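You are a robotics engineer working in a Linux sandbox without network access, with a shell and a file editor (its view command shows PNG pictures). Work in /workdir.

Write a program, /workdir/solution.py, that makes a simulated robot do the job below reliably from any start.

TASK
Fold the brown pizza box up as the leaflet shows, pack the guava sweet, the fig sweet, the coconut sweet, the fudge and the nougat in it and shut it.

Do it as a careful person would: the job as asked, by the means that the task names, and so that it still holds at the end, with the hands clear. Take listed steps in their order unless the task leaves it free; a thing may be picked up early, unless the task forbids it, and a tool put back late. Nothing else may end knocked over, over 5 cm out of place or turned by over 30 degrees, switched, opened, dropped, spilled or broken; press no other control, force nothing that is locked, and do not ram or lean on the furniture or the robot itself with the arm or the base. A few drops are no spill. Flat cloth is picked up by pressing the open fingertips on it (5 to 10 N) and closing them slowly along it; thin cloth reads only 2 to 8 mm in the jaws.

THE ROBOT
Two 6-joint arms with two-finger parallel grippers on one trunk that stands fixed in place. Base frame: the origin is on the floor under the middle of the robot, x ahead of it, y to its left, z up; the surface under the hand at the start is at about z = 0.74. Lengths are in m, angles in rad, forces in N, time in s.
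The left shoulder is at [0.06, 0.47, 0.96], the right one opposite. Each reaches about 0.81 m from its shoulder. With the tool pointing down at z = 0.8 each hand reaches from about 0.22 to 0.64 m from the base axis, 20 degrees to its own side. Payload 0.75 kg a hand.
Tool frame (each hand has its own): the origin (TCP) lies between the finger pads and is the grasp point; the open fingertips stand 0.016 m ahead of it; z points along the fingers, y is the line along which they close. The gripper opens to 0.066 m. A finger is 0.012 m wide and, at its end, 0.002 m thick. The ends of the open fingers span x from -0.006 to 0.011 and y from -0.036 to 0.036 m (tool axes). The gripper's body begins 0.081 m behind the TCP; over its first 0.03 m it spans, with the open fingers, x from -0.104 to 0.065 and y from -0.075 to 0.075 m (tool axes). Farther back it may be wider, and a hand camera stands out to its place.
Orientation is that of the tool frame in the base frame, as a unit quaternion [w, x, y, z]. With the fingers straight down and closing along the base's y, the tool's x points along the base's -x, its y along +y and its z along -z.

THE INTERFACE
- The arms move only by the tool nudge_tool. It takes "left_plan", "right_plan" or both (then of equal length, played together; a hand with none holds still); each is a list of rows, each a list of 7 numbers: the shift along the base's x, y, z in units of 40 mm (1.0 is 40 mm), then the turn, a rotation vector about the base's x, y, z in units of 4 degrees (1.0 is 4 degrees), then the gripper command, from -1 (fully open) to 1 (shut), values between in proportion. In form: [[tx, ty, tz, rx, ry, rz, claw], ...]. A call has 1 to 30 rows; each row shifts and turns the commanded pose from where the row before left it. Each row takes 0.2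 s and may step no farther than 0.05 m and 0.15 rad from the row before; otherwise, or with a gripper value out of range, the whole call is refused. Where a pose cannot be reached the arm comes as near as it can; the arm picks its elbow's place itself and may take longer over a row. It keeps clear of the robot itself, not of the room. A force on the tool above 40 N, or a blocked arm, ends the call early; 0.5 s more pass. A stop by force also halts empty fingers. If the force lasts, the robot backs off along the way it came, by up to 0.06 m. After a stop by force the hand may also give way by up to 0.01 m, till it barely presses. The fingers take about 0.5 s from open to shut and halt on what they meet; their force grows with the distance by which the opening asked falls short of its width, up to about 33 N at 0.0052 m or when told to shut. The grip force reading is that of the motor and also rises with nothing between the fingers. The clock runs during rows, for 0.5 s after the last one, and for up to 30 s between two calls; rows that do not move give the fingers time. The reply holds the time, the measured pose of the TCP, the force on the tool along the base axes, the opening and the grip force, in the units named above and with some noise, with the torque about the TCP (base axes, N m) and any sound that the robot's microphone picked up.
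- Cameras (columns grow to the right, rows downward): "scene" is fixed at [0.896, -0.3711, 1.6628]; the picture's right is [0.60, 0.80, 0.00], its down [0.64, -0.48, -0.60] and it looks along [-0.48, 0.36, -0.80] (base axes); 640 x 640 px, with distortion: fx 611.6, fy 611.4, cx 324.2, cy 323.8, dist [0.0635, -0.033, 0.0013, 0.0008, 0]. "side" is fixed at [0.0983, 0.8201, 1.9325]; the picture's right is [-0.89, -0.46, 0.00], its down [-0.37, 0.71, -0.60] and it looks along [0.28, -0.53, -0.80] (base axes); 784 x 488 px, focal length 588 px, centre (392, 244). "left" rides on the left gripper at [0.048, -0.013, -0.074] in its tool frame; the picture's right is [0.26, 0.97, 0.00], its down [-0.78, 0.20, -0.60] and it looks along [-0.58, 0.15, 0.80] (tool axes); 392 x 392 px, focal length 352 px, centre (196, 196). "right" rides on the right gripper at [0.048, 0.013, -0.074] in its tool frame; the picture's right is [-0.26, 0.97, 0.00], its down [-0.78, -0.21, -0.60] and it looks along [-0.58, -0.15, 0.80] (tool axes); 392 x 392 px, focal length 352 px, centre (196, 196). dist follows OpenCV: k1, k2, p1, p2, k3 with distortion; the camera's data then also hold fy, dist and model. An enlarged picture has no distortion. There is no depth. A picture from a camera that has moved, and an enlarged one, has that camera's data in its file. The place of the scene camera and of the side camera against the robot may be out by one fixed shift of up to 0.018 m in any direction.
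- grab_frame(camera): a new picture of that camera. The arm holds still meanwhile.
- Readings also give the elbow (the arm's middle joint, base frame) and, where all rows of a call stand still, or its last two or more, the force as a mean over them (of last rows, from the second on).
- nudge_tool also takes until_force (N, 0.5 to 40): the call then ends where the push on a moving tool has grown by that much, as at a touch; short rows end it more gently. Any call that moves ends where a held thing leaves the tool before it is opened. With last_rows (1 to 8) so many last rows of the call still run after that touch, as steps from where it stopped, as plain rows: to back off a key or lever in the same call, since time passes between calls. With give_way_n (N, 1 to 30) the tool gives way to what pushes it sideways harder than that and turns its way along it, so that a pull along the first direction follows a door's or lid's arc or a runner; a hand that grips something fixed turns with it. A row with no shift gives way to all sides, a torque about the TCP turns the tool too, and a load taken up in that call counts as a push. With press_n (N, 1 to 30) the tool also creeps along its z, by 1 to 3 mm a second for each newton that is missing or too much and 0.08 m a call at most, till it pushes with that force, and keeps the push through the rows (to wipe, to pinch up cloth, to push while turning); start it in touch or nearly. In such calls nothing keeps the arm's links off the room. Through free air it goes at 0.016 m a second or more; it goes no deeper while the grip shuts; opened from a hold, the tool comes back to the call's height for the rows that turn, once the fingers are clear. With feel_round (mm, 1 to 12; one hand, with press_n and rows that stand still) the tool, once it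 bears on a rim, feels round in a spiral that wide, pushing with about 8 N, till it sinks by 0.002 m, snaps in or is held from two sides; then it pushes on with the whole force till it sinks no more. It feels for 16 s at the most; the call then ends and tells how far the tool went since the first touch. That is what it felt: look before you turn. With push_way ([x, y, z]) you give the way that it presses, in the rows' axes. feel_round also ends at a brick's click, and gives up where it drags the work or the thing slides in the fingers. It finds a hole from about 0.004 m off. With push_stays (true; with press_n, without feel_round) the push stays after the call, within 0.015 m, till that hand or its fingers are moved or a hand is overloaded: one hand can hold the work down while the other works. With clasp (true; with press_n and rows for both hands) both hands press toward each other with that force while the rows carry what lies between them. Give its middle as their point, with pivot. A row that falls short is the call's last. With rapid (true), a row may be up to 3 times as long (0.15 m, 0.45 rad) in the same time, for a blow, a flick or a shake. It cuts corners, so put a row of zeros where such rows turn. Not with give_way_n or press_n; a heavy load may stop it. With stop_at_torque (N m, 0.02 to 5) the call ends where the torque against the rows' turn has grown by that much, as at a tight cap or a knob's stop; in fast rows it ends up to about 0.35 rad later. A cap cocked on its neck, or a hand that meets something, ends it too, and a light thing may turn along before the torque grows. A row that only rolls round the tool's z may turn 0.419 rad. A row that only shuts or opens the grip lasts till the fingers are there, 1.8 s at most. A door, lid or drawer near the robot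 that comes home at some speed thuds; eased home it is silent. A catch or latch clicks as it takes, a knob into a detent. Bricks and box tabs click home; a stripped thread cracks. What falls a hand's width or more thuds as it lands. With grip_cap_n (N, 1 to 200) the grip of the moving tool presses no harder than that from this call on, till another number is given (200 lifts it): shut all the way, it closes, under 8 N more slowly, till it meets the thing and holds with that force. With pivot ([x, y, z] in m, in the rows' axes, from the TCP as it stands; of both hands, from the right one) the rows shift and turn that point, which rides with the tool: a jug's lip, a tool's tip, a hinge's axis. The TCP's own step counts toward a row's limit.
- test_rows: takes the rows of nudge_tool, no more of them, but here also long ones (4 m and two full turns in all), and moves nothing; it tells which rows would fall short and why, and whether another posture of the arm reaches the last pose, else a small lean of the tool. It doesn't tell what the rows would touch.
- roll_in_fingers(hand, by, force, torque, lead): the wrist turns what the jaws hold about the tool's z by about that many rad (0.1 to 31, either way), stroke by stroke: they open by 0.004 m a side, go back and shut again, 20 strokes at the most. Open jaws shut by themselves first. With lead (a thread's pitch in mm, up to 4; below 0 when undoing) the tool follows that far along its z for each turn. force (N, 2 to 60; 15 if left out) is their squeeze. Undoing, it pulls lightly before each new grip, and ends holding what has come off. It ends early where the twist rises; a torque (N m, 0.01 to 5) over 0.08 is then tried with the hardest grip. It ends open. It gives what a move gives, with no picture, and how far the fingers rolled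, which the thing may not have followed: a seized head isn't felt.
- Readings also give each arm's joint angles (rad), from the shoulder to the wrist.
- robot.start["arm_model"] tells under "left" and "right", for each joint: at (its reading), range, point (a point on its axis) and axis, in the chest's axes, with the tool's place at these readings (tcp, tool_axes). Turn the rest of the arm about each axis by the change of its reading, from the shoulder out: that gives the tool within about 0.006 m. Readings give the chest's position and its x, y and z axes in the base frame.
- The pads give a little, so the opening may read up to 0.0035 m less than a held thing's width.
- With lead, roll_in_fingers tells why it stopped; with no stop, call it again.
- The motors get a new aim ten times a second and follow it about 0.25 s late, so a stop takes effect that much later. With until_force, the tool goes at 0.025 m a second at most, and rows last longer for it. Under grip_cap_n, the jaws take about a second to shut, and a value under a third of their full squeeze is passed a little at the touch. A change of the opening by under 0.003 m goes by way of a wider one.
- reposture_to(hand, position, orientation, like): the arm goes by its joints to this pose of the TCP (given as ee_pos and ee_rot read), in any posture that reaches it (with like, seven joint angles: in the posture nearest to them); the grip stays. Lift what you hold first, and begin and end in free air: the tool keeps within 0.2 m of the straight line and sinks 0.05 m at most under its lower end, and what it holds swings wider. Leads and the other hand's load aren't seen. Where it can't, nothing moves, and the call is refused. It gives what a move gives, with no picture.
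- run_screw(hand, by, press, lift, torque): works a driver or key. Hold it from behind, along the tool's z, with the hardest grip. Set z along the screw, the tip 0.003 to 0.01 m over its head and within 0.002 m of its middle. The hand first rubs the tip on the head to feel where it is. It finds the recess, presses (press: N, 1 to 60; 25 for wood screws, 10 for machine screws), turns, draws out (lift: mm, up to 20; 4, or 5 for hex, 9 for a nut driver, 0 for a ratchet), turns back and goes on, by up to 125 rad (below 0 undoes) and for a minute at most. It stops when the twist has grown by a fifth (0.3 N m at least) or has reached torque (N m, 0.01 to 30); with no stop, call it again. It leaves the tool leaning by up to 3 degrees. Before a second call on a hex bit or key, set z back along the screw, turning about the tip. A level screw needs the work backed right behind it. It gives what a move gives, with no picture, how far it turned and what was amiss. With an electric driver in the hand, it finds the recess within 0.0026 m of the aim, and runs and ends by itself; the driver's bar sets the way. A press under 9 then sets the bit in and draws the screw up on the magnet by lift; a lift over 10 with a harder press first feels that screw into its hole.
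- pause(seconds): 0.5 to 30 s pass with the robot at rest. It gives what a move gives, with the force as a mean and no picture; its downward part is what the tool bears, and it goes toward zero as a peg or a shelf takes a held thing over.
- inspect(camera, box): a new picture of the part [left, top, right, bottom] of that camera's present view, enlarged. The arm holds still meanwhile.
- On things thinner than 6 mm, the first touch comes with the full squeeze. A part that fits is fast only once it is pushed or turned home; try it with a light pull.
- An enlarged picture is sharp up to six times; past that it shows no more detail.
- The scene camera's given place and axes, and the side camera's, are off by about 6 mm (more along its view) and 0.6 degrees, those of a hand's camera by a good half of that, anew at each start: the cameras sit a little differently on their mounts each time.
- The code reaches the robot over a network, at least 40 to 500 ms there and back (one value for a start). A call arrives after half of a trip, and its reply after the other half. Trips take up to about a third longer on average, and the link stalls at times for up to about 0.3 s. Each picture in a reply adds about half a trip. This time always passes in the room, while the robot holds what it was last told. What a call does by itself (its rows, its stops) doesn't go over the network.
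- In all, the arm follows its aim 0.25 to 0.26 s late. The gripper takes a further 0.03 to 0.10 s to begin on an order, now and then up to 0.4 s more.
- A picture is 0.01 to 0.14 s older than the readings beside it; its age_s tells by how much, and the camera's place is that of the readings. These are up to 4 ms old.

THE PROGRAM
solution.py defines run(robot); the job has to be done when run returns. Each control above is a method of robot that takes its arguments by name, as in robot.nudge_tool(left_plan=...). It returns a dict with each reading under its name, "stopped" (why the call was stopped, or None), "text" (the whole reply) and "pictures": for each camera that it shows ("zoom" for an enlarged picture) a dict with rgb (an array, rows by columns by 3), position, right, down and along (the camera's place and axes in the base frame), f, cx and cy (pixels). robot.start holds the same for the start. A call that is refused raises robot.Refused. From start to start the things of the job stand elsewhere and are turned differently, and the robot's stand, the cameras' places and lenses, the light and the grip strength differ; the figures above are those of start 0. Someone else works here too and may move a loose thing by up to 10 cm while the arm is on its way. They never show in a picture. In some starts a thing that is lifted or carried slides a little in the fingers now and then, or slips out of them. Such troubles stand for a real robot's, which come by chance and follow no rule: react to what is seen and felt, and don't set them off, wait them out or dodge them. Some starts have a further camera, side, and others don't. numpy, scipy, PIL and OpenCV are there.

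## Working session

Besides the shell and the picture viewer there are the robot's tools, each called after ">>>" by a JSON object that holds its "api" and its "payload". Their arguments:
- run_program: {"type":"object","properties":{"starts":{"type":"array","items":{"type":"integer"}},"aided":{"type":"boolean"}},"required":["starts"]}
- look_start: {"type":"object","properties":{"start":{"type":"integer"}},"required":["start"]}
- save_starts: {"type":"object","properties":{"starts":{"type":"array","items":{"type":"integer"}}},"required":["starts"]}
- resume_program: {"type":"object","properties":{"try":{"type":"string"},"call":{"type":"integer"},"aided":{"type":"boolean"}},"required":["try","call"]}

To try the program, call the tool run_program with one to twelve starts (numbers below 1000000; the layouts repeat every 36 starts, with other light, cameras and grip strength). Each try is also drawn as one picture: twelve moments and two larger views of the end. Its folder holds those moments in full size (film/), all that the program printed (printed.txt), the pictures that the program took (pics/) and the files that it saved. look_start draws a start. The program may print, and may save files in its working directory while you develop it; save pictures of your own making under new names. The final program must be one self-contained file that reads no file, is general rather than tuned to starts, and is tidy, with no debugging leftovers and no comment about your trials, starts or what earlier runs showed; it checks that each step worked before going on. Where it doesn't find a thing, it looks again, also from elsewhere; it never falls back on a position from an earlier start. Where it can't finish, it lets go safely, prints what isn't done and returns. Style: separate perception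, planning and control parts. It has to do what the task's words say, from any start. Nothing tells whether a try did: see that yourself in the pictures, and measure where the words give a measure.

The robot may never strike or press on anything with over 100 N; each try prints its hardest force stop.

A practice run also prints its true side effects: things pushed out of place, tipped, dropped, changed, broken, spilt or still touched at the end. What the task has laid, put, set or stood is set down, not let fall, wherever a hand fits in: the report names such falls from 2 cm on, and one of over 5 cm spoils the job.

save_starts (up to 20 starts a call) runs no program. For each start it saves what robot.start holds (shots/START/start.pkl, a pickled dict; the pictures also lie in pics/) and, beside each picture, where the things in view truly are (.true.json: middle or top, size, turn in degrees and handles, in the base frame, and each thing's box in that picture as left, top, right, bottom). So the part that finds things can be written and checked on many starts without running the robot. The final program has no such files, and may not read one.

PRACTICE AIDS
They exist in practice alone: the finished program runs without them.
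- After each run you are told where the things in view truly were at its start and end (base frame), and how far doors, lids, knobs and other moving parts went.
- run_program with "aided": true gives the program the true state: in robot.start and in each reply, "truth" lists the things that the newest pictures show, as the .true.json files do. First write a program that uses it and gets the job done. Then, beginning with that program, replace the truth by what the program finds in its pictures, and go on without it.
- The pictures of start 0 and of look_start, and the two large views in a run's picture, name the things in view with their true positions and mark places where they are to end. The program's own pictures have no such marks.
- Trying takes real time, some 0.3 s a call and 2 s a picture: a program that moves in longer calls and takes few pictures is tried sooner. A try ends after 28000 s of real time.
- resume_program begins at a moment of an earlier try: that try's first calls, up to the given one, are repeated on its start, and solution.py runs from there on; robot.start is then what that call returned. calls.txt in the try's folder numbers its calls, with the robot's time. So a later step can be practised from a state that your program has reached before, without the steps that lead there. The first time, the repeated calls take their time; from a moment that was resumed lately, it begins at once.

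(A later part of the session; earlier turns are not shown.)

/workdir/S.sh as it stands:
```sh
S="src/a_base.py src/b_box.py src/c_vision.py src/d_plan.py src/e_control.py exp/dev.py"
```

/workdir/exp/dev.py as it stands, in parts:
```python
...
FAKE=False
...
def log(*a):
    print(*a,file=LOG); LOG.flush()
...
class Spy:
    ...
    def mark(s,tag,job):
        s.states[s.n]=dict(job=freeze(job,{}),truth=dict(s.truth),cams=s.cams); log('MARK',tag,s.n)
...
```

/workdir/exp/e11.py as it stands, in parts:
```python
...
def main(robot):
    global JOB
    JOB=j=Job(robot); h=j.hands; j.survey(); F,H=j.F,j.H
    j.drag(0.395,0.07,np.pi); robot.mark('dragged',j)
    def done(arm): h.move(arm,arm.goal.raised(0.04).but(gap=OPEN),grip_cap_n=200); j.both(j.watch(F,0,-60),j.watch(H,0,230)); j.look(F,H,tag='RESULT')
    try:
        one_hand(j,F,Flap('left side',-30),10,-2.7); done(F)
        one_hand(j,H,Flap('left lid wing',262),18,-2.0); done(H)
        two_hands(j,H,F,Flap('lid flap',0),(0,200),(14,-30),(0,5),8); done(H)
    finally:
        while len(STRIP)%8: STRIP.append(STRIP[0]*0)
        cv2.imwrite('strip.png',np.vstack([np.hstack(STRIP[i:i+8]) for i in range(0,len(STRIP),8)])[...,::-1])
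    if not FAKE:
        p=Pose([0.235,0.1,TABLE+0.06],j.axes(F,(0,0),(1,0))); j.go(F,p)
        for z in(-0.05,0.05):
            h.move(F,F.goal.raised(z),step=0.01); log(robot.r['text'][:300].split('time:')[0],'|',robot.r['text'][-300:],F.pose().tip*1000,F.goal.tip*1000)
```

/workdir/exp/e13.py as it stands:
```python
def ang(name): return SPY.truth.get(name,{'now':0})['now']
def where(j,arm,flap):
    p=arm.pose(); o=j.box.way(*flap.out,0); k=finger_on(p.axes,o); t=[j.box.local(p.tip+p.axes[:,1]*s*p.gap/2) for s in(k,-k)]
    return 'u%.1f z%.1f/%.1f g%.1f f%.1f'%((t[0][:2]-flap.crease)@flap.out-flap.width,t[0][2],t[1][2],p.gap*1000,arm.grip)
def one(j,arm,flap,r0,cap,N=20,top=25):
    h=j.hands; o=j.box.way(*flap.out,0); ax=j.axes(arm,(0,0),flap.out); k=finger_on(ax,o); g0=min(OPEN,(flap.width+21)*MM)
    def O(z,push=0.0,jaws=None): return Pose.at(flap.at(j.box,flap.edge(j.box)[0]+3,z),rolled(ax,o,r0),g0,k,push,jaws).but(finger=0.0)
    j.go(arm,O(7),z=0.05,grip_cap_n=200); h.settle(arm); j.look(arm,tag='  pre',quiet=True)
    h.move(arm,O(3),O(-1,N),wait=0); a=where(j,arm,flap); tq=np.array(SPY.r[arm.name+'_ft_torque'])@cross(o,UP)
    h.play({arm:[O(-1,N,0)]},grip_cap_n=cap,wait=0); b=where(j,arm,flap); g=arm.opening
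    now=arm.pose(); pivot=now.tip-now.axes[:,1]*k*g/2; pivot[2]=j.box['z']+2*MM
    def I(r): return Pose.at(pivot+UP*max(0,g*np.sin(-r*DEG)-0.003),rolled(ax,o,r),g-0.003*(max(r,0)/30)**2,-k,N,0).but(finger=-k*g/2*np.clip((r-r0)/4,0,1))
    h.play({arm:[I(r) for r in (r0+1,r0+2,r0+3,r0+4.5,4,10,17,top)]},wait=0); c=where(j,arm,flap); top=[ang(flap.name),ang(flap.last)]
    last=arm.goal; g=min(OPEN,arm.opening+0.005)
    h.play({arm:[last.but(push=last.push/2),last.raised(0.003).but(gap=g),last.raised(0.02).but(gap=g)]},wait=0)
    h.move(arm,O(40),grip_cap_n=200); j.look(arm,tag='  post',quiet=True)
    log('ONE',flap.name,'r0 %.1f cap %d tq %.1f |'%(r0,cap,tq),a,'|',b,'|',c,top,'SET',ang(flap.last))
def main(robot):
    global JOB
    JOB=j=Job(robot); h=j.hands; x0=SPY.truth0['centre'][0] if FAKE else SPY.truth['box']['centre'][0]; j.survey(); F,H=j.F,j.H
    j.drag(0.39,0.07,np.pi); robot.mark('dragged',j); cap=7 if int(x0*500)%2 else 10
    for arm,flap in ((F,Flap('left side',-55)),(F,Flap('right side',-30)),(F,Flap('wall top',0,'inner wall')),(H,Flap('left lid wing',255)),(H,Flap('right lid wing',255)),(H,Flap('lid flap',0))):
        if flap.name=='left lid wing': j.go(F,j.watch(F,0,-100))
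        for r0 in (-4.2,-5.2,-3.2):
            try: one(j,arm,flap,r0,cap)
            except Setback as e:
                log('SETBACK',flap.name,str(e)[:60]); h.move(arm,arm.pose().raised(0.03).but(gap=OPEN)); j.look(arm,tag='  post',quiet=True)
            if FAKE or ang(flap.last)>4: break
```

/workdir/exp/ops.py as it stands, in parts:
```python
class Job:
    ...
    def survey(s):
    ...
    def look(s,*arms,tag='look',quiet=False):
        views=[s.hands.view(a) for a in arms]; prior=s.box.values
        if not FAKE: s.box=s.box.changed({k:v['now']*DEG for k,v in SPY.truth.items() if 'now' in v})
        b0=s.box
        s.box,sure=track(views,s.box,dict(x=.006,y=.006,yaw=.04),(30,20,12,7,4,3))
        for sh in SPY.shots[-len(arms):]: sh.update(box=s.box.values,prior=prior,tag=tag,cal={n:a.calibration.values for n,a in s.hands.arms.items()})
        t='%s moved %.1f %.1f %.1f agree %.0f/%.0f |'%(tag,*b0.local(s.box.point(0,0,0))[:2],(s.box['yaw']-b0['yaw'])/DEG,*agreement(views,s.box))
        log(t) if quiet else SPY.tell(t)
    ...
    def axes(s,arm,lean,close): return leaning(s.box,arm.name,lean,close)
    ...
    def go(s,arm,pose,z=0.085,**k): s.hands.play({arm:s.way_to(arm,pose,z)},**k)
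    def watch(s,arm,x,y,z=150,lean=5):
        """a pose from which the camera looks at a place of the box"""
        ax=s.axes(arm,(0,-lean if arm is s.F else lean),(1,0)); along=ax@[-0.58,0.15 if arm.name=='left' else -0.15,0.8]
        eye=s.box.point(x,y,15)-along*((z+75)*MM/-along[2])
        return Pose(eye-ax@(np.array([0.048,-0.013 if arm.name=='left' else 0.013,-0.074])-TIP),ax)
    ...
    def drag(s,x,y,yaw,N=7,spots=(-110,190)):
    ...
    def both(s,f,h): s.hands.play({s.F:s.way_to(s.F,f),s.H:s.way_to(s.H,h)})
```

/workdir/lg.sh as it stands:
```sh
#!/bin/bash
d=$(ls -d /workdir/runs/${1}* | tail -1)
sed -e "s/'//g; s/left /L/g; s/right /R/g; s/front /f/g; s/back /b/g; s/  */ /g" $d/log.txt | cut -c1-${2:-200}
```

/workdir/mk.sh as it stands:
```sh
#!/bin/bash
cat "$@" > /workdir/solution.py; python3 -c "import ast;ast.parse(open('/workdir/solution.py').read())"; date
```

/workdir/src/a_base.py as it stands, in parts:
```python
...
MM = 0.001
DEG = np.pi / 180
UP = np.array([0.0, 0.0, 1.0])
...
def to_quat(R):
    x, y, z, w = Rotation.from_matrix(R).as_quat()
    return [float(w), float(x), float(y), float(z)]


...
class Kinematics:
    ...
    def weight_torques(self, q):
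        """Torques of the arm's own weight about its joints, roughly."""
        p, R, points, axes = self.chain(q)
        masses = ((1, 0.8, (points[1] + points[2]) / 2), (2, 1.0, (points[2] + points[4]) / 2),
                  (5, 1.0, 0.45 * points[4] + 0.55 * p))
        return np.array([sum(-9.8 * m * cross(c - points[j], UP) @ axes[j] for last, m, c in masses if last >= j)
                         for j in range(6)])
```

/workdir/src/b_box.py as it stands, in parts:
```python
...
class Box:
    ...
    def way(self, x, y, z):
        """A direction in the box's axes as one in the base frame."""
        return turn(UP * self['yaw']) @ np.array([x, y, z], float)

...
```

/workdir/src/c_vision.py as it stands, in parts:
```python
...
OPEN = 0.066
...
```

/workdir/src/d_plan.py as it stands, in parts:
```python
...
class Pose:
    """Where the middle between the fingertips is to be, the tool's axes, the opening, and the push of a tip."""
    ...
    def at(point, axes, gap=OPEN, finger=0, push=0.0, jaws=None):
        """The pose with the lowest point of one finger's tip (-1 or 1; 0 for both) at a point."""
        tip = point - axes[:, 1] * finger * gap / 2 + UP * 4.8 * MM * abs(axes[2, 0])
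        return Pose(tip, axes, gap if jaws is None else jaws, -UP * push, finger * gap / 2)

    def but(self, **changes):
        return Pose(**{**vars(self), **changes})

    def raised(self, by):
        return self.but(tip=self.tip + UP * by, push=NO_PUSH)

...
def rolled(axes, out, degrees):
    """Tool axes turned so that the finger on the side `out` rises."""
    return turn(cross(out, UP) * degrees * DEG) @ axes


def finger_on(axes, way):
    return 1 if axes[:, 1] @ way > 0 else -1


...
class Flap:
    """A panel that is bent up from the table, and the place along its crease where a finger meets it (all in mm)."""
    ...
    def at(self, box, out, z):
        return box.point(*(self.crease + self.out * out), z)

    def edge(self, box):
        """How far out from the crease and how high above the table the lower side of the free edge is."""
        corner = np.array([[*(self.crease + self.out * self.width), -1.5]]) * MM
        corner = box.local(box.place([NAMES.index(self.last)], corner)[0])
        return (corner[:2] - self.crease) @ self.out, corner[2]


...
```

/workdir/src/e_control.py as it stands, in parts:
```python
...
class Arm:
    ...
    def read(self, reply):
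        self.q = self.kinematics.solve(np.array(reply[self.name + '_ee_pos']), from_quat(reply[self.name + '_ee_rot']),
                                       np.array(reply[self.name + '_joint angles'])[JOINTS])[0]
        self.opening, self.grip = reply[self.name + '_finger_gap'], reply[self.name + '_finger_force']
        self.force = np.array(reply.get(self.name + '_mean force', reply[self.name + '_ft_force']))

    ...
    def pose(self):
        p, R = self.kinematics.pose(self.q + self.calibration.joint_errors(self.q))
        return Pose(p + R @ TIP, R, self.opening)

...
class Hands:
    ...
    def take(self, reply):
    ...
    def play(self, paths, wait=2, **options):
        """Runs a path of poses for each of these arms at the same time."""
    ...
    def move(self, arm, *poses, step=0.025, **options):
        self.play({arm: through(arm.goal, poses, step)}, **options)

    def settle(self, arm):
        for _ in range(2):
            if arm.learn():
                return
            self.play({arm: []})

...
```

```bash
cd /workdir && python3 - <<'EOF'
s=open('exp/e13.py').read()
s=s.replace("def one(j,arm,flap,r0,cap,N=20,top=25):","def one(j,arm,flap,r0,cap,N=14,top=27):")
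s=s.replace("flap.edge(j.box)[0]+3,z)","flap.edge(j.box)[0]+2.5,z)").replace("O(-1,N)","O(-0.5,N)").replace("O(-1,N,0)","O(-0.5,N,0)")
a=s.index("    now=arm.pose(); pivot"); b=s.index("    last=arm.goal")
s=s[:a]+'''    def I(r,g,n):
        u=flap.edge(j.box)[0]-0.5-g/MM
        return Pose.at(flap.at(j.box,u,2.2)+UP*max(0,g*np.sin(-r*DEG)-0.0027),rolled(ax,o,r),g-0.003*(max(r,0)/30)**2,-k,n,0).but(finger=-k*g/2*np.clip((r-r0)/3,0,1))
    h.play({arm:[I(r,g,N+(r-r0)) for r in r0+0.3*np.arange(1,13)]},wait=0); b+=' | '+where(j,arm,flap)+' a%.1f'%ang(flap.last); g=arm.opening
    h.play({arm:[I(r,g,N+5) for r in (2,5,9,13,18,23,top)]},wait=0); c=where(j,arm,flap); top=[ang(flap.name),ang(flap.last)]
'''+s[b:]
s=s.replace("cap=7 if int(x0*500)%2 else 10","cap=10 if x0>0.434 else 13 if x0<0.35 else 16").replace("(-4.2,-5.2,-3.2)","(-3.2,-3.8)").replace("j.drag(0.39,0.07,np.pi)","j.drag(0.395,0.07,np.pi)")
open('exp/e15.py','w').write(s)
EOF
. ./S.sh; ./mk.sh $S exp/ops.py exp/e15.py; for k in 4; do echo $k; python3 fake.py $k 2>&1 | cut -c1-200; done
```

```text
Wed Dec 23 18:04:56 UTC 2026
4
pre                          NEAR 38 {'left reach': 9}
pre                          NEAR 47 {'left rails-platform': 3}
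pre                          NEAR 75 {'right rails-platform': 8}
time 145.6 calls 88
```

>>> {"api": "run_program", "payload": {"starts": [4,27,30], "aided": true}}

```text
start 4: the program ran to its end; ended at 275 s after 137 calls; force stops 0; side effects: none; picture: runs/022_start4/film.png
truly, at the start (base frame, m): brown pizza box middle [0.436, 0.158, 0.741], turned 157.0 degrees; guava sweet middle [0.529, 0.48, 0.753], turned 157.0 degrees; brown pizza box inside top [0.435, 0.156, 0.743], turned 157.0 degrees; fig sweet middle [0.327, 0.514, 0.754], turned -31.0 degrees; coconut sweet middle [0.658, 0.344, 0.751], turned -115.0 degrees; fudge middle [0.543, -0.277, 0.752], turned -166.0 degrees; nougat middle [0.645, -0.154, 0.752], turned -66.0 degrees; brown pizza box right lid wing middle [0.245, -0.022, 0.741], turned to 0.0 degrees (shut 90.0, open 0.0); brown pizza box lid middle [0.344, -0.06, 0.741], turned to 0.0 degrees (shut 90.0, open 0.0); brown pizza box right back ear middle [0.283, 0.092, 0.741], turned to 0.0 degrees (shut 90.0, open 0.0); brown pizza box lid flap middle [0.301, -0.162, 0.741], turned to 0.0 degrees (shut 90.0, open 0.0); brown pizza box back wall middle [0.389, 0.047, 0.741], turned to -0.0 degrees (shut 90.0, open 0.0); brown pizza box left lid wing middle [0.44, -0.104, 0.741], turned to 0.0 degrees (shut 90.0, open 0.0); brown pizza box right front ear middle [0.377, 0.316, 0.741], turned to -0.0 degrees (shut 90.0, open 0.0); brown pizza box right side middle [0.33, 0.203, 0.741], turned to 0.0 degrees (shut 90.0, open 0.0); brown pizza box left back ear middle [0.496, 0.002, 0.741], turned to 0.0 degrees (shut 90.0, open 0.0)
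truly, at the end (base frame, m): brown pizza box middle [0.402, 0.078, 0.742], turned 176.0 degrees; guava sweet middle [0.529, 0.48, 0.753], turned 157.0 degrees; brown pizza box inside top [0.402, 0.076, 0.743], turned 176.0 degrees; fig sweet middle [0.327, 0.514, 0.754], turned -31.0 degrees; coconut sweet middle [0.658, 0.344, 0.751], turned -115.0 degrees; fudge middle [0.543, -0.277, 0.752], turned -166.0 degrees; nougat middle [0.645, -0.154, 0.752], turned -66.0 degrees; brown pizza box lid flap middle [0.377, -0.268, 0.744], turned to 8.3 degrees (shut 90.0, open 0.0); brown pizza box lid middle [0.385, -0.158, 0.741], turned to 0.1 degrees (shut 90.0, open 0.0); brown pizza box left lid wing middle [0.49, -0.169, 0.742], turned to 0.3 degrees (shut 90.0, open 0.0); brown pizza box right lid wing middle [0.28, -0.154, 0.747], turned to 16.3 degrees (shut 90.0, open 0.0); brown pizza box inner wall middle [0.415, 0.252, 0.744], turned to 3.8 degrees (shut 90.0, open 0.0); brown pizza box wall top middle [0.413, 0.225, 0.742], turned to 1.5 degrees (shut 90.0, open 0.0); brown pizza box front wall middle [0.411, 0.198, 0.742], turned to -0.1 degrees (shut 90.0, open 0.0); brown pizza box back wall middle [0.393, -0.043, 0.742], turned to -0.1 degrees (shut 90.0, open 0.0); brown pizza box right front ear middle [0.297, 0.208, 0.748], turned to 0.1 degrees (shut 90.0, open 0.0)
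truly, parts that move: brown pizza box right lid wing turns from 90 (shut) to 0 (open) degrees: 0 at the start, 0 to 42.6 on the way, 16.3 at the end; brown pizza box lid turns from 90 (shut) to 0 (open) degrees: 0 at the start, -0.1 to 0.1 on the way, 0.1 at the end; brown pizza box right back ear turns from 90 (shut) to 0 (open) degrees: 0 at the start, 0 to 0.1 on the way, 0 at the end; brown pizza box lid flap turns from 90 (shut) to 0 (open) degrees: 0 at the start, 0 to 8.3 on the way, 8.3 at the end; brown pizza box back wall turns from 90 (shut) to 0 (open) degrees: -0 at the start, -0.1 to 0.1 on the way, -0.1 at the end; brown pizza box left lid wing turns from 90 (shut) to 0 (open) degrees: 0 at the start, 0 to 6.5 on the way, 0.3 at the end; brown pizza box right front ear turns from 90 (shut) to 0 (open) degrees: -0 at the start, -0 to 0.1 on the way, 0.1 at the end; brown pizza box right side turns from 90 (shut) to 0 (open) degrees: 0 at the start, 0 to 41.4 on the way, 15.7 at the end

start 27: the program ran to its end; ended at 229 s after 118 calls; force stops 1, the hardest at 40 N; side effects: none; picture: runs/022_start27/film.png
truly, at the start (base frame, m): brown pizza box middle [0.424, 0.071, 0.741], turned -168.0 degrees; guava sweet middle [0.403, 0.412, 0.753], turned -15.0 degrees; brown pizza box inside top [0.424, 0.069, 0.743], turned -168.0 degrees; fig sweet middle [0.555, 0.354, 0.754], turned -85.0 degrees; coconut sweet middle [0.682, 0.355, 0.751], turned -150.0 degrees; fudge middle [0.47, -0.369, 0.752], turned -141.0 degrees; nougat middle [0.661, -0.326, 0.752], turned -27.0 degrees; brown pizza box right lid wing middle [0.37, -0.185, 0.741], turned to 0.0 degrees (shut 90.0, open 0.0); brown pizza box lid middle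 [0.472, -0.16, 0.741], turned to 0.0 degrees (shut 90.0, open 0.0); brown pizza box right back ear middle [0.336, -0.071, 0.741], turned to 0.0 degrees (shut 90.0, open 0.0); brown pizza box back wall middle [0.449, -0.047, 0.741], turned to -0.0 degrees (shut 90.0, open 0.0); brown pizza box lid flap middle [0.495, -0.269, 0.741], turned to 0.0 degrees (shut 90.0, open 0.0); brown pizza box left lid wing middle [0.577, -0.142, 0.741], turned to 0.0 degrees (shut 90.0, open 0.0); brown pizza box left back ear middle [0.562, -0.023, 0.741], turned to 0.0 degrees (shut 90.0, open 0.0); brown pizza box right side middle [0.311, 0.047, 0.741], turned to 0.0 degrees (shut 90.0, open 0.0); brown pizza box left side middle [0.537, 0.095, 0.741], turned to 0.0 degrees (shut 90.0, open 0.0)
truly, at the end (base frame, m): brown pizza box middle [0.417, 0.073, 0.742], turned -169.0 degrees; guava sweet middle [0.403, 0.412, 0.753], turned -15.0 degrees; brown pizza box inside top [0.417, 0.071, 0.743], turned -169.0 degrees; fig sweet middle [0.555, 0.354, 0.754], turned -85.0 degrees; coconut sweet middle [0.682, 0.355, 0.751], turned -150.0 degrees; fudge middle [0.47, -0.369, 0.752], turned -141.0 degrees; nougat middle [0.661, -0.326, 0.752], turned -27.0 degrees; brown pizza box lid flap middle [0.481, -0.268, 0.745], turned to 9.5 degrees (shut 90.0, open 0.0); brown pizza box lid middle [0.46, -0.16, 0.741], turned to 0.0 degrees (shut 90.0, open 0.0); brown pizza box right lid wing middle [0.357, -0.182, 0.745], turned to 10.2 degrees (shut 90.0, open 0.0); brown pizza box left lid wing middle [0.565, -0.143, 0.742], turned to 0.2 degrees (shut 90.0, open 0.0); brown pizza box inner wall middle [0.384, 0.245, 0.744], turned to 4.6 degrees (shut 90.0, open 0.0); brown pizza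 box wall top middle [0.389, 0.218, 0.742], turned to 1.2 degrees (shut 90.0, open 0.0); brown pizza box front wall middle [0.394, 0.191, 0.741], turned to 0.0 degrees (shut 90.0, open 0.0); brown pizza box right front ear middle [0.281, 0.172, 0.746], turned to -0.0 degrees (shut 90.0, open 0.0); brown pizza box back wall middle [0.439, -0.046, 0.742], turned to -0.0 degrees (shut 90.0, open 0.0)
truly, parts that move: brown pizza box right lid wing turns from 90 (shut) to 0 (open) degrees: 0 at the start, 0 to 33.5 on the way, 10.2 at the end; brown pizza box lid turns from 90 (shut) to 0 (open) degrees: 0 at the start, 0 to 0.2 on the way, 0 at the end; brown pizza box right back ear turns from 90 (shut) to 0 (open) degrees: 0 at the start, 0 to 0 on the way, 0 at the end; brown pizza box back wall turns from 90 (shut) to 0 (open) degrees: -0 at the start, -0.2 to 0.1 on the way, -0 at the end; brown pizza box lid flap turns from 90 (shut) to 0 (open) degrees: 0 at the start, 0 to 31.2 on the way, 9.5 at the end; brown pizza box left lid wing turns from 90 (shut) to 0 (open) degrees: 0 at the start, 0 to 5.5 on the way, 0.2 at the end; brown pizza box left back ear turns from 90 (shut) to 0 (open) degrees: 0 at the start, 0 to 0.1 on the way, 0.1 at the end; brown pizza box right side turns from 90 (shut) to 0 (open) degrees: 0 at the start, 0 to 10.8 on the way, 10.2 at the end

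start 30: the program ran to its end; ended at 275 s after 134 calls; force stops 0; side effects: none; picture: runs/022_start30/film.png
truly, at the start (base frame, m): brown pizza box middle [0.34, 0.019, 0.741], turned -178.0 degrees; guava sweet middle [0.309, 0.355, 0.753], turned -172.0 degrees; brown pizza box inside top [0.34, 0.017, 0.743], turned -178.0 degrees; fig sweet middle [0.333, 0.448, 0.754], turned -75.0 degrees; coconut sweet middle [0.545, 0.314, 0.751], turned -12.0 degrees; fudge middle [0.355, -0.457, 0.752], turned -75.0 degrees; nougat middle [0.451, -0.381, 0.752], turned -135.0 degrees; brown pizza box inner wall middle [0.335, 0.194, 0.741], turned to 0.0 degrees (shut 90.0, open 0.0); brown pizza box wall top middle [0.336, 0.167, 0.741], turned to -0.0 degrees (shut 90.0, open 0.0); brown pizza box front wall middle [0.337, 0.14, 0.741], turned to -0.0 degrees (shut 90.0, open 0.0); brown pizza box left front ear middle [0.452, 0.144, 0.741], turned to -0.0 degrees (shut 90.0, open 0.0); brown pizza box back wall middle [0.343, -0.102, 0.741], turned to -0.0 degrees (shut 90.0, open 0.0); brown pizza box lid middle [0.346, -0.217, 0.741], turned to 0.0 degrees (shut 90.0, open 0.0); brown pizza box right back ear middle [0.228, -0.104, 0.741], turned to 0.0 degrees (shut 90.0, open 0.0); brown pizza box right lid wing middle [0.241, -0.223, 0.741], turned to 0.0 degrees (shut 90.0, open 0.0); brown pizza box right front ear middle [0.221, 0.138, 0.741], turned to -0.0 degrees (shut 90.0, open 0.0)
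truly, at the end (base frame, m): brown pizza box middle [0.402, 0.046, 0.742], turned 176.0 degrees; guava sweet middle [0.309, 0.355, 0.753], turned -172.0 degrees; brown pizza box inside top [0.402, 0.044, 0.743], turned 176.0 degrees; fig sweet middle [0.333, 0.448, 0.754], turned -75.0 degrees; coconut sweet middle [0.545, 0.314, 0.751], turned -12.0 degrees; fudge middle [0.355, -0.457, 0.752], turned -75.0 degrees; nougat middle [0.451, -0.381, 0.752], turned -135.0 degrees; brown pizza box lid flap middle [0.38, -0.3, 0.746], turned to 14.4 degrees (shut 90.0, open 0.0); brown pizza box lid middle [0.387, -0.19, 0.741], turned to 0.0 degrees (shut 90.0, open 0.0); brown pizza box left lid wing middle [0.492, -0.2, 0.742], turned to 0.4 degrees (shut 90.0, open 0.0); brown pizza box right lid wing middle [0.281, -0.186, 0.742], turned to 0.6 degrees (shut 90.0, open 0.0); brown pizza box inner wall middle [0.414, 0.22, 0.745], turned to 8.8 degrees (shut 90.0, open 0.0); brown pizza box wall top middle [0.412, 0.194, 0.742], turned to 0.1 degrees (shut 90.0, open 0.0); brown pizza box front wall middle [0.41, 0.166, 0.742], turned to -0.0 degrees (shut 90.0, open 0.0); brown pizza box right front ear middle [0.295, 0.175, 0.747], turned to -0.0 degrees (shut 90.0, open 0.0); brown pizza box back wall middle [0.395, -0.075, 0.742], turned to -0.0 degrees (shut 90.0, open 0.0)
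truly, parts that move: brown pizza box inner wall turns from 90 (shut) to 0 (open) degrees: 0 at the start, -0.1 to 28.7 on the way, 8.8 at the end; brown pizza box wall top turns from 90 (shut) to 0 (open) degrees: -0 at the start, -0 to 14.8 on the way, 0.1 at the end; brown pizza box front wall turns from 90 (shut) to 0 (open) degrees: -0 at the start, -0.2 to 0.5 on the way, -0 at the end; brown pizza box left front ear turns from 90 (shut) to 0 (open) degrees: -0 at the start, -0 to 0.1 on the way, 0 at the end; brown pizza box back wall turns from 90 (shut) to 0 (open) degrees: -0 at the start, -0.1 to 0.3 on the way, -0 at the end; brown pizza box lid turns from 90 (shut) to 0 (open) degrees: 0 at the start, -0.3 to 0.1 on the way, 0 at the end; brown pizza box right back ear turns from 90 (shut) to 0 (open) degrees: 0 at the start, 0 to 0.2 on the way, 0.2 at the end; brown pizza box right lid wing turns from 90 (shut) to 0 (open) degrees: 0 at the start, 0 to 4.6 on the way, 0.6 at the end
```

```bash
cd /workdir && for k in 4 27 30; do echo == $k; ./lg.sh 022_start$k 200 | grep "^ONE\|^SETB" | sed 's/ONE //; s/r0 //; s/cap /c/; s/SETBACK/X/; s/: the force.*//; s/lid //; s/stopped in//; s/ f0.[012]//g; s/\[[-0-9.]*, /[/' ; done
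```

```text
== 4
Lside -3.2 c10 tq 0.3 | u1.3 z-1.9/1.7 g65.1 | u0.4 z-1.8/1.2 g59.2 f8.5 | u-0.0 z2.1/1.3 g58.9 f8.8 a4.5 | u-22.9 z19.5/2.0 g39.7 [0.0] SET 0.1
Lside -3.8 c10 tq 0.4 | u0.2 z-1.7/2.9 g65.4 | u-1.6 z-1.6/1.4 g54.2 f8.7 | u-1.6 z0.9/1.1 g52.7 f8.2 a3.3 | u-23.7 z16.8/2.1 g33.2 [10.1] SET 10.1
Rside -3.2 c10 tq 0.6 | u2.7 z-0.1/3.4 g66.0 | u2.5 z-0.2/2.3 g57.3 f8.9 | u1.2 z2.8/2.3 g55.8 f7.7 a3.5 | u-23.1 z16.1/3.1 g29.5 [0.5] SET 0.5
Rside -3.8 c10 tq -0.6 | u3.1 z-1.9/2.4 g66.0 | u1.3 z-2.0/2.3 g63.5 f8.6 | u1.1 z2.0/2.4 g63.2 f8.9 a5.1 | u-9.1 z29.8/3.0 g59.5 f8.3 [41.4] SET 15.7
wall top -3.2 c10 tq 0.9 | u2.9 z-0.4/3.2 g64.5 | u2.8 z-0.4/2.3 g52.7 f8.0 | u2.4 z2.4/2.3 g52.4 f7.7 a1.3 | u-4.3 z25.7/2.7 g51.2 f8.8 [15.7] SET -0.2
wall top -3.8 c10 tq 0.7 | u1.8 z-0.4/3.9 g64.2 | u1.5 z-0.4/2.2 g49.9 f7.9 | u1.3 z2.0/2.4 g48.4 f8.9 a3.6 | u-4.8 z24.3/3.2 g47.7 f8.6 [20.5] SET 3.8
Lwing -3.2 c10 tq 0.1 | u1.8 z-3.2/0.2 g61.1 | u1.3 z-3.3/0.0 g59.5 f7.9 | u1.1 z1.3/0.3 g59.2 f7.9 a6.5 | u-33.4 z9.5/1.2 g18.9 [0.2] SET 0.2
Lwing -3.8 c10 tq 0.4 | u0.4 z-3.3/0.8 g60.5 | u-0.2 z-3.2/0.0 g53.0 f8.4 | u-0.3 z0.1/0.2 g52.7 f8.3 a4.6 | u-23.9 z13.5/0.6 g29.1 [0.2] SET 0.3
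Rwing -3.2 c10 tq -0.5 | u2.9 z-2.8/0.6 g60.1 | u-0.7 z-2.9/0.3 g56.7 f8.0 | u-0.6 z0.6/0.5 g56.7 f7.7 a5.2 | u-10.4 z25.2/1.6 g52.7 f7.4 [42.6] SET 16.3
flap -3.2 c10 tq 0.1 | u5.0 z-3.0/-0.1 g61.1 f0.5 | u2.1 z-3.0/-0.2 g55.8 f8.3 | u2.5 z0.5/-0.2 g55.8 f8.2 a5.3 | u-16.7 z17.4/0.9 g36.0 [8.3] SET 8.3
== 27
Lside -3.2 c16 tq 0.5 | u1.3 z-2.8/0.9 g65.1 | u-0.6 z-2.5/0.2 g55.2 f15.4 | u-4.0 z0.6/0.2 g45.0 f15.4 a3.6 | u-31.8 z4.4/1.0 g7.8 [0.1] SET 0.2
Lside -3.8 c16 tq 0.7 | u0.9 z-2.8/1.7 g65.4 | u-5.0 z-2.7/0.2 g44.7 f14.5 | u-4.8 z-0.0/0.6 g38.1 f16.1 a3.0 | u-30.9 z0.5/0.5 g0.0 f7.8 [0.0] SET 0.0
Rside -3.2 c16 tq 0.7 | u4.2 z-2.5/0.6 g65.7 | u1.6 z-2.5/0.2 g56.7 f14.1 | u1.7 z0.8/0.3 g56.4 f13.8 a3.9 | u-28.9 z6.7/1.5 g11.4 [10.8] SET 10.2
wall top -3.2 c16 tq 0.8 | u4.8 z-2.4/0.8 g65.7 | u2.4 z-2.5/0.2 g57.0 f13.8 | u2.8 z0.7/0.2 g57.0 f13.8 a1.6 | u-5.1 z23.8/0.8 g48.6 f15.8 [21.4] SET 4.6
Lwing -3.2 c16 tq 0.6 | u3.8 z-0.4/2.6 g60.3 | u2.4 z0.1/2.8 g55.5 f15.0 | u-5.5 z4.0/3.0 g36.6 f16.6 a5.5 | u-25.7 z4.5/2.6 g4.2 [0.2] SET 0.2
Lwing -3.8 c16 tq 0.7 | u2.3 z0.0/4.0 g60.0 | u-0.5 z0.4/3.1 g48.9 f14.5 | u-4.7 z3.0/2.9 g36.9 f15.6 a4.8 | u-30.0 z2.5/2.5 g0.0 [0.1] SET 0.2
X Rwing  row 1 (Rhand)
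flap -3.2 c16 tq 0.4 | u3.5 z-1.6/1.4 g60.6 | u-4.3 z-1.2/1.4 g48.9 f15.9 | u-4.5 z2.0/1.6 g38.7 f13.4 a5.5 | u-9.6 z19.3/2.3 g37.5 f13.3 [31.2] SET 9.5
== 30
Lside -3.2 c13 tq 0.4 | u2.8 z-2.0/1.3 g65.0 | u0.5 z-1.9/0.8 g58.4 f12.4 | u0.0 z1.6/1.2 g58.2 f11.5 a4.0 | u-31.7 z12.5/2.5 g22.8 [4.0] SET 4.0
Lside -3.8 c13 tq 0.6 | u0.7 z-2.1/2.2 g65.2 | u-3.5 z-1.7/1.2 g49.6 f11.2 | u-3.7 z0.5/0.9 g46.0 f11.6 a6.9 | u-9.8 z22.1/1.8 g45.1 f11.6 [33.9] SET 12.2
Rside -3.2 c13 tq 1.2 | u4.0 z-0.8/2.4 g65.6 | u3.0 z-0.7/1.9 g56.4 f11.5 | u2.9 z2.5/1.8 g56.2 f11.2 a4.1 | u-5.1 z26.6/2.6 g51.7 f8.8 [34.7] SET 12.0
wall top -3.2 c13 tq 0.9 | u2.7 z-1.7/1.8 g65.4 f0.3 | u2.3 z-1.5/1.1 g55.4 f12.3 | u1.9 z1.9/1.2 g55.2 f11.2 a1.9 | u-5.0 z25.1/2.1 g49.8 f10.5 [18.7] SET 3.3
wall top -3.8 c13 tq 0.6 | u1.9 z-1.1/3.3 g65.9 | u0.7 z-1.3/1.4 g49.4 f11.5 | u0.5 z1.0/1.2 g46.3 f12.9 a7.8 | u-5.6 z22.8/2.4 g45.5 f11.6 [28.7] SET 8.8
Lwing -3.2 c13 tq 0.4 | u2.1 z-1.6/1.7 g60.0 | u1.3 z-1.5/1.5 g56.5 f11.0 | u-0.0 z2.3/1.7 g54.2 f11.2 a5.5 | u-29.0 z11.8/2.2 g21.8 [0.1] SET 0.2
Lwing -3.8 c13 tq 0.5 | u2.4 z-1.4/2.3 g59.3 | u1.0 z-1.5/1.4 g51.6 f11.0 | u0.9 z1.2/1.3 g50.2 f11.3 a4.3 | u-31.3 z7.9/2.4 g12.5 [0.2] SET 0.2
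Rwing -3.2 c13 tq 0.6 | u1.8 z-0.6/2.9 g60.1 | u1.4 z-0.5/2.0 g50.2 f12.2 | u1.4 z2.5/2.0 g49.8 f11.0 a4.6 | u-21.9 z13.0/2.9 g22.6 [0.2] SET 0.3
Rwing -3.8 c13 tq 0.9 | u3.2 z-0.6/3.2 g61.0 | u2.1 z-0.4/2.2 g45.2 f11.7 | u1.9 z1.9/1.9 g44.8 f12.0 a3.6 | u-20.3 z10.9/3.0 g17.5 [0.5] SET 0.5
flap -3.2 c13 tq 0.7 | u3.2 z-1.2/2.2 g61.1 f0.3 | u2.6 z-1.1/1.5 g52.1 f11.9 | u2.5 z2.0/1.7 g51.8 f11.3 a4.7 | u-5.3 z24.2/3.2 g46.3 f8.2 [38.6] SET 14.4
```

```bash
cd /workdir && cat > exp/e16.py <<'EOF'
def ang(name): return SPY.truth.get(name,{'now':0})['now']
def resync(j,arm):
    q=arm.aim-arm.SAG*arm.kinematics.weight_torques(arm.aim); p,R=arm.kinematics.pose(q); t=SPY.r['time']
    j.hands.take(j.robot.reposture_to(hand=arm.name,position=[float(v) for v in p],orientation=to_quat(R),like=[float(v) for v in np.insert(q,2,0)]))
    arm.command=(p,R); arm.heading=np.zeros(6); log('   resync %.1f s'%(SPY.r['time']-t))
def one(j,arm,flap,step,N2,bias,press=None,r0=-3.3,cap=10,N=14,top=7.5):
    h=j.hands; o=j.box.way(*flap.out,0); ax=j.axes(arm,(0,0),flap.out); k=finger_on(ax,o); g0=min(OPEN,(flap.width+21)*MM)
    def O(z,push=0.0,jaws=None): return Pose.at(flap.at(j.box,flap.edge(j.box)[0]+2.5,z),rolled(ax,o,r0),g0,k,push,jaws).but(finger=0.0)
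    j.go(arm,O(7),z=0.005,grip_cap_n=200); h.settle(arm); j.look(arm,tag='  pre',quiet=True)
    h.move(arm,O(3),O(-0.5,N),wait=0); h.play({arm:[O(-0.5,N,0)]},grip_cap_n=cap,wait=0); g=arm.opening
    def I(r,g,n,b):
        u=flap.edge(j.box)[0]-0.5-g/MM
        return Pose.at(flap.at(j.box,u,2.2)+UP*max(0,g*np.sin(-r*DEG)-0.0027),rolled(ax,o,r),g-0.003*(max(r,0)/30)**2,-k,n,0).but(finger=-k*g/2*np.clip((r-r0)/3,0,1),push=-UP*n-o*b)
    st=lambda: 'g%.1f F%.0f,%.0f a%.1f'%(arm.opening*1000,arm.force@o,arm.force[2],ang(flap.last))
    h.play({arm:[I(r0+3.3*u,g,N+(N2-N)*u,bias*u) for u in np.arange(1,11)/10]},wait=0); b=st(); g=arm.opening
    opt=dict(press_n=press,push_way=[0,0,-1]) if press else {}
    h.play({arm:[I(r,g,N2,bias) for r in np.linspace(0,top,int(top/step)+1)[1:]]},wait=0,**opt)
    log('ONE',flap.name,'step',step,'N',N2,'bias',bias,'press',press,'|',b,'|',st())
    last=arm.goal; g=min(OPEN,arm.opening+0.005)
    h.play({arm:[last.but(push=last.push/2),last.raised(0.003).but(gap=g),last.raised(0.02+(0.02 if press else 0)).but(gap=g)]},wait=0)
    if press and not FAKE: resync(j,arm)
def main(robot):
    global JOB
    JOB=j=Job(robot); h=j.hands; j.survey(); F,H=j.F,j.H
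    j.drag(0.39,0.07,np.pi); robot.mark('dragged',j)
    for arm,flap in ((F,Flap('left side',-65)),(H,Flap('left lid wing',265)),(H,Flap('right lid wing',255))):
        j.both(j.watch(F,0,-100),j.watch(H,0,250)); j.go(arm,Pose.at(flap.at(j.box,10,20),j.axes(arm,(0,0),flap.out)))
        for v in ((2.5,18,0),(0.75,18,0),(2.5,26,0),(0.75,26,0),(0.75,18,6),(0.75,25,6),(0.75,18,0,15)):
            try: one(j,arm,flap,*v)
            except Setback as e:
                log('SETBACK',flap.name,v,str(e)[:40]); h.move(arm,arm.pose().raised(0.03).but(gap=OPEN)); resync(j,arm)
EOF
. ./S.sh; ./mk.sh $S exp/ops.py exp/e16.py; for k in 4; do echo $k; python3 fake.py $k 2>&1 | awk '{$1=$1};1' | sed 's/NEAR [0-9]*//' | sort | uniq -c | cut -c1-160; done
```

```text
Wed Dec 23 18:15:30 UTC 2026
4
      7 pre  {'left reach': 19}
      7 pre  {'right rails-platform': 3}
      1 time 298.6000000000001 calls 186
```

```bash
cd /workdir && ls && cat S.sh mk.sh lg.sh && wc -l src/*.py exp/*.py && cat exp/e16.py
```

```text
S.sh
an1.pkl
an1.py
an2.py
an3.py
an4.py
an5.pkl
an5.py
an6.py
cal30.pkl
cal_005_start21.pkl
cal_005_start30.pkl
devutil.py
exp
fake.py
flatfit.py
kin.py
layouts.pkl
lg.sh
lib.py
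mk.sh
pics
runs
shots
solution.py
src
start0
t1.py
t2.py
t3.py
t4.py
t5.py
t6.py
t7.py
tile.py
v
S="src/a_base.py src/b_box.py src/c_vision.py src/d_plan.py src/e_control.py exp/dev.py"
#!/bin/bash
cat "$@" > /workdir/solution.py; python3 -c "import ast;ast.parse(open('/workdir/solution.py').read())"; date
#!/bin/bash
d=$(ls -d /workdir/runs/${1}* | tail -1)
sed -e "s/'//g; s/left /L/g; s/right /R/g; s/front /f/g; s/back /b/g; s/  */ /g" $d/log.txt | cut -c1-${2:-200}
    94 src/a_base.py
   126 src/b_box.py
   285 src/c_vision.py
   219 src/d_plan.py
   134 src/e_control.py
    92 exp/ctl0.py
   124 exp/ctl1.py
    64 exp/dev.py
    37 exp/e1.py
    44 exp/e10.py
    44 exp/e11.py
    52 exp/e12.py
    28 exp/e13.py
    48 exp/e14.py
    30 exp/e15.py
    31 exp/e16.py
    51 exp/e2.py
    43 exp/e3.py
    34 exp/e4.py
    43 exp/e5.py
    10 exp/e6.py
    18 exp/e7.py
    17 exp/e8.py
    28 exp/e9.py
    82 exp/ops.py
  1778 total
def ang(name): return SPY.truth.get(name,{'now':0})['now']
def resync(j,arm):
    q=arm.aim-arm.SAG*arm.kinematics.weight_torques(arm.aim); p,R=arm.kinematics.pose(q); t=SPY.r['time']
    j.hands.take(j.robot.reposture_to(hand=arm.name,position=[float(v) for v in p],orientation=to_quat(R),like=[float(v) for v in np.insert(q,2,0)]))
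    arm.command=(p,R); arm.heading=np.zeros(6); log('   resync %.1f s'%(SPY.r['time']-t))
def one(j,arm,flap,step,N2,bias,press=None,r0=-3.3,cap=10,N=14,top=7.5):
    h=j.hands; o=j.box.way(*flap.out,0); ax=j.axes(arm,(0,0),flap.out); k=finger_on(ax,o); g0=min(OPEN,(flap.width+21)*MM)
    def O(z,push=0.0,jaws=None): return Pose.at(flap.at(j.box,flap.edge(j.box)[0]+2.5,z),rolled(ax,o,r0),g0,k,push,jaws).but(finger=0.0)
    j.go(arm,O(7),z=0.005,grip_cap_n=200); h.settle(arm); j.look(arm,tag='  pre',quiet=True)
    h.move(arm,O(3),O(-0.5,N),wait=0); h.play({arm:[O(-0.5,N,0)]},grip_cap_n=cap,wait=0); g=arm.opening
    def I(r,g,n,b):
        u=flap.edge(j.box)[0]-0.5-g/MM
        return Pose.at(flap.at(j.box,u,2.2)+UP*max(0,g*np.sin(-r*DEG)-0.0027),rolled(ax,o,r),g-0.003*(max(r,0)/30)**2,-k,n,0).but(finger=-k*g/2*np.clip((r-r0)/3,0,1),push=-UP*n-o*b)
    st=lambda: 'g%.1f F%.0f,%.0f a%.1f'%(arm.opening*1000,arm.force@o,arm.force[2],ang(flap.last))
    h.play({arm:[I(r0+3.3*u,g,N+(N2-N)*u,bias*u) for u in np.arange(1,11)/10]},wait=0); b=st(); g=arm.opening
    opt=dict(press_n=press,push_way=[0,0,-1]) if press else {}
    h.play({arm:[I(r,g,N2,bias) for r in np.linspace(0,top,int(top/step)+1)[1:]]},wait=0,**opt)
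    log('ONE',flap.name,'step',step,'N',N2,'bias',bias,'press',press,'|',b,'|',st())
    last=arm.goal; g=min(OPEN,arm.opening+0.005)
    h.play({arm:[last.but(push=last.push/2),last.raised(0.003).but(gap=g),last.raised(0.02+(0.02 if press else 0)).but(gap=g)]},wait=0)
    if press and not FAKE: resync(j,arm)
def main(robot):
    global JOB
    JOB=j=Job(robot); h=j.hands; j.survey(); F,H=j.F,j.H
    j.drag(0.39,0.07,np.pi); robot.mark('dragged',j)
    for arm,flap in ((F,Flap('left side',-65)),(H,Flap('left lid wing',265)),(H,Flap('right lid wing',255))):
        j.both(j.watch(F,0,-100),j.watch(H,0,250)); j.go(arm,Pose.at(flap.at(j.box,10,20),j.axes(arm,(0,0),flap.out)))
        for v in ((2.5,18,0),(0.75,18,0),(2.5,26,0),(0.75,26,0),(0.75,18,6),(0.75,25,6),(0.75,18,0,15)):
            try: one(j,arm,flap,*v)
            except Setback as e:
                log('SETBACK',flap.name,v,str(e)[:40]); h.move(arm,arm.pose().raised(0.03).but(gap=OPEN)); resync(j,arm)
```

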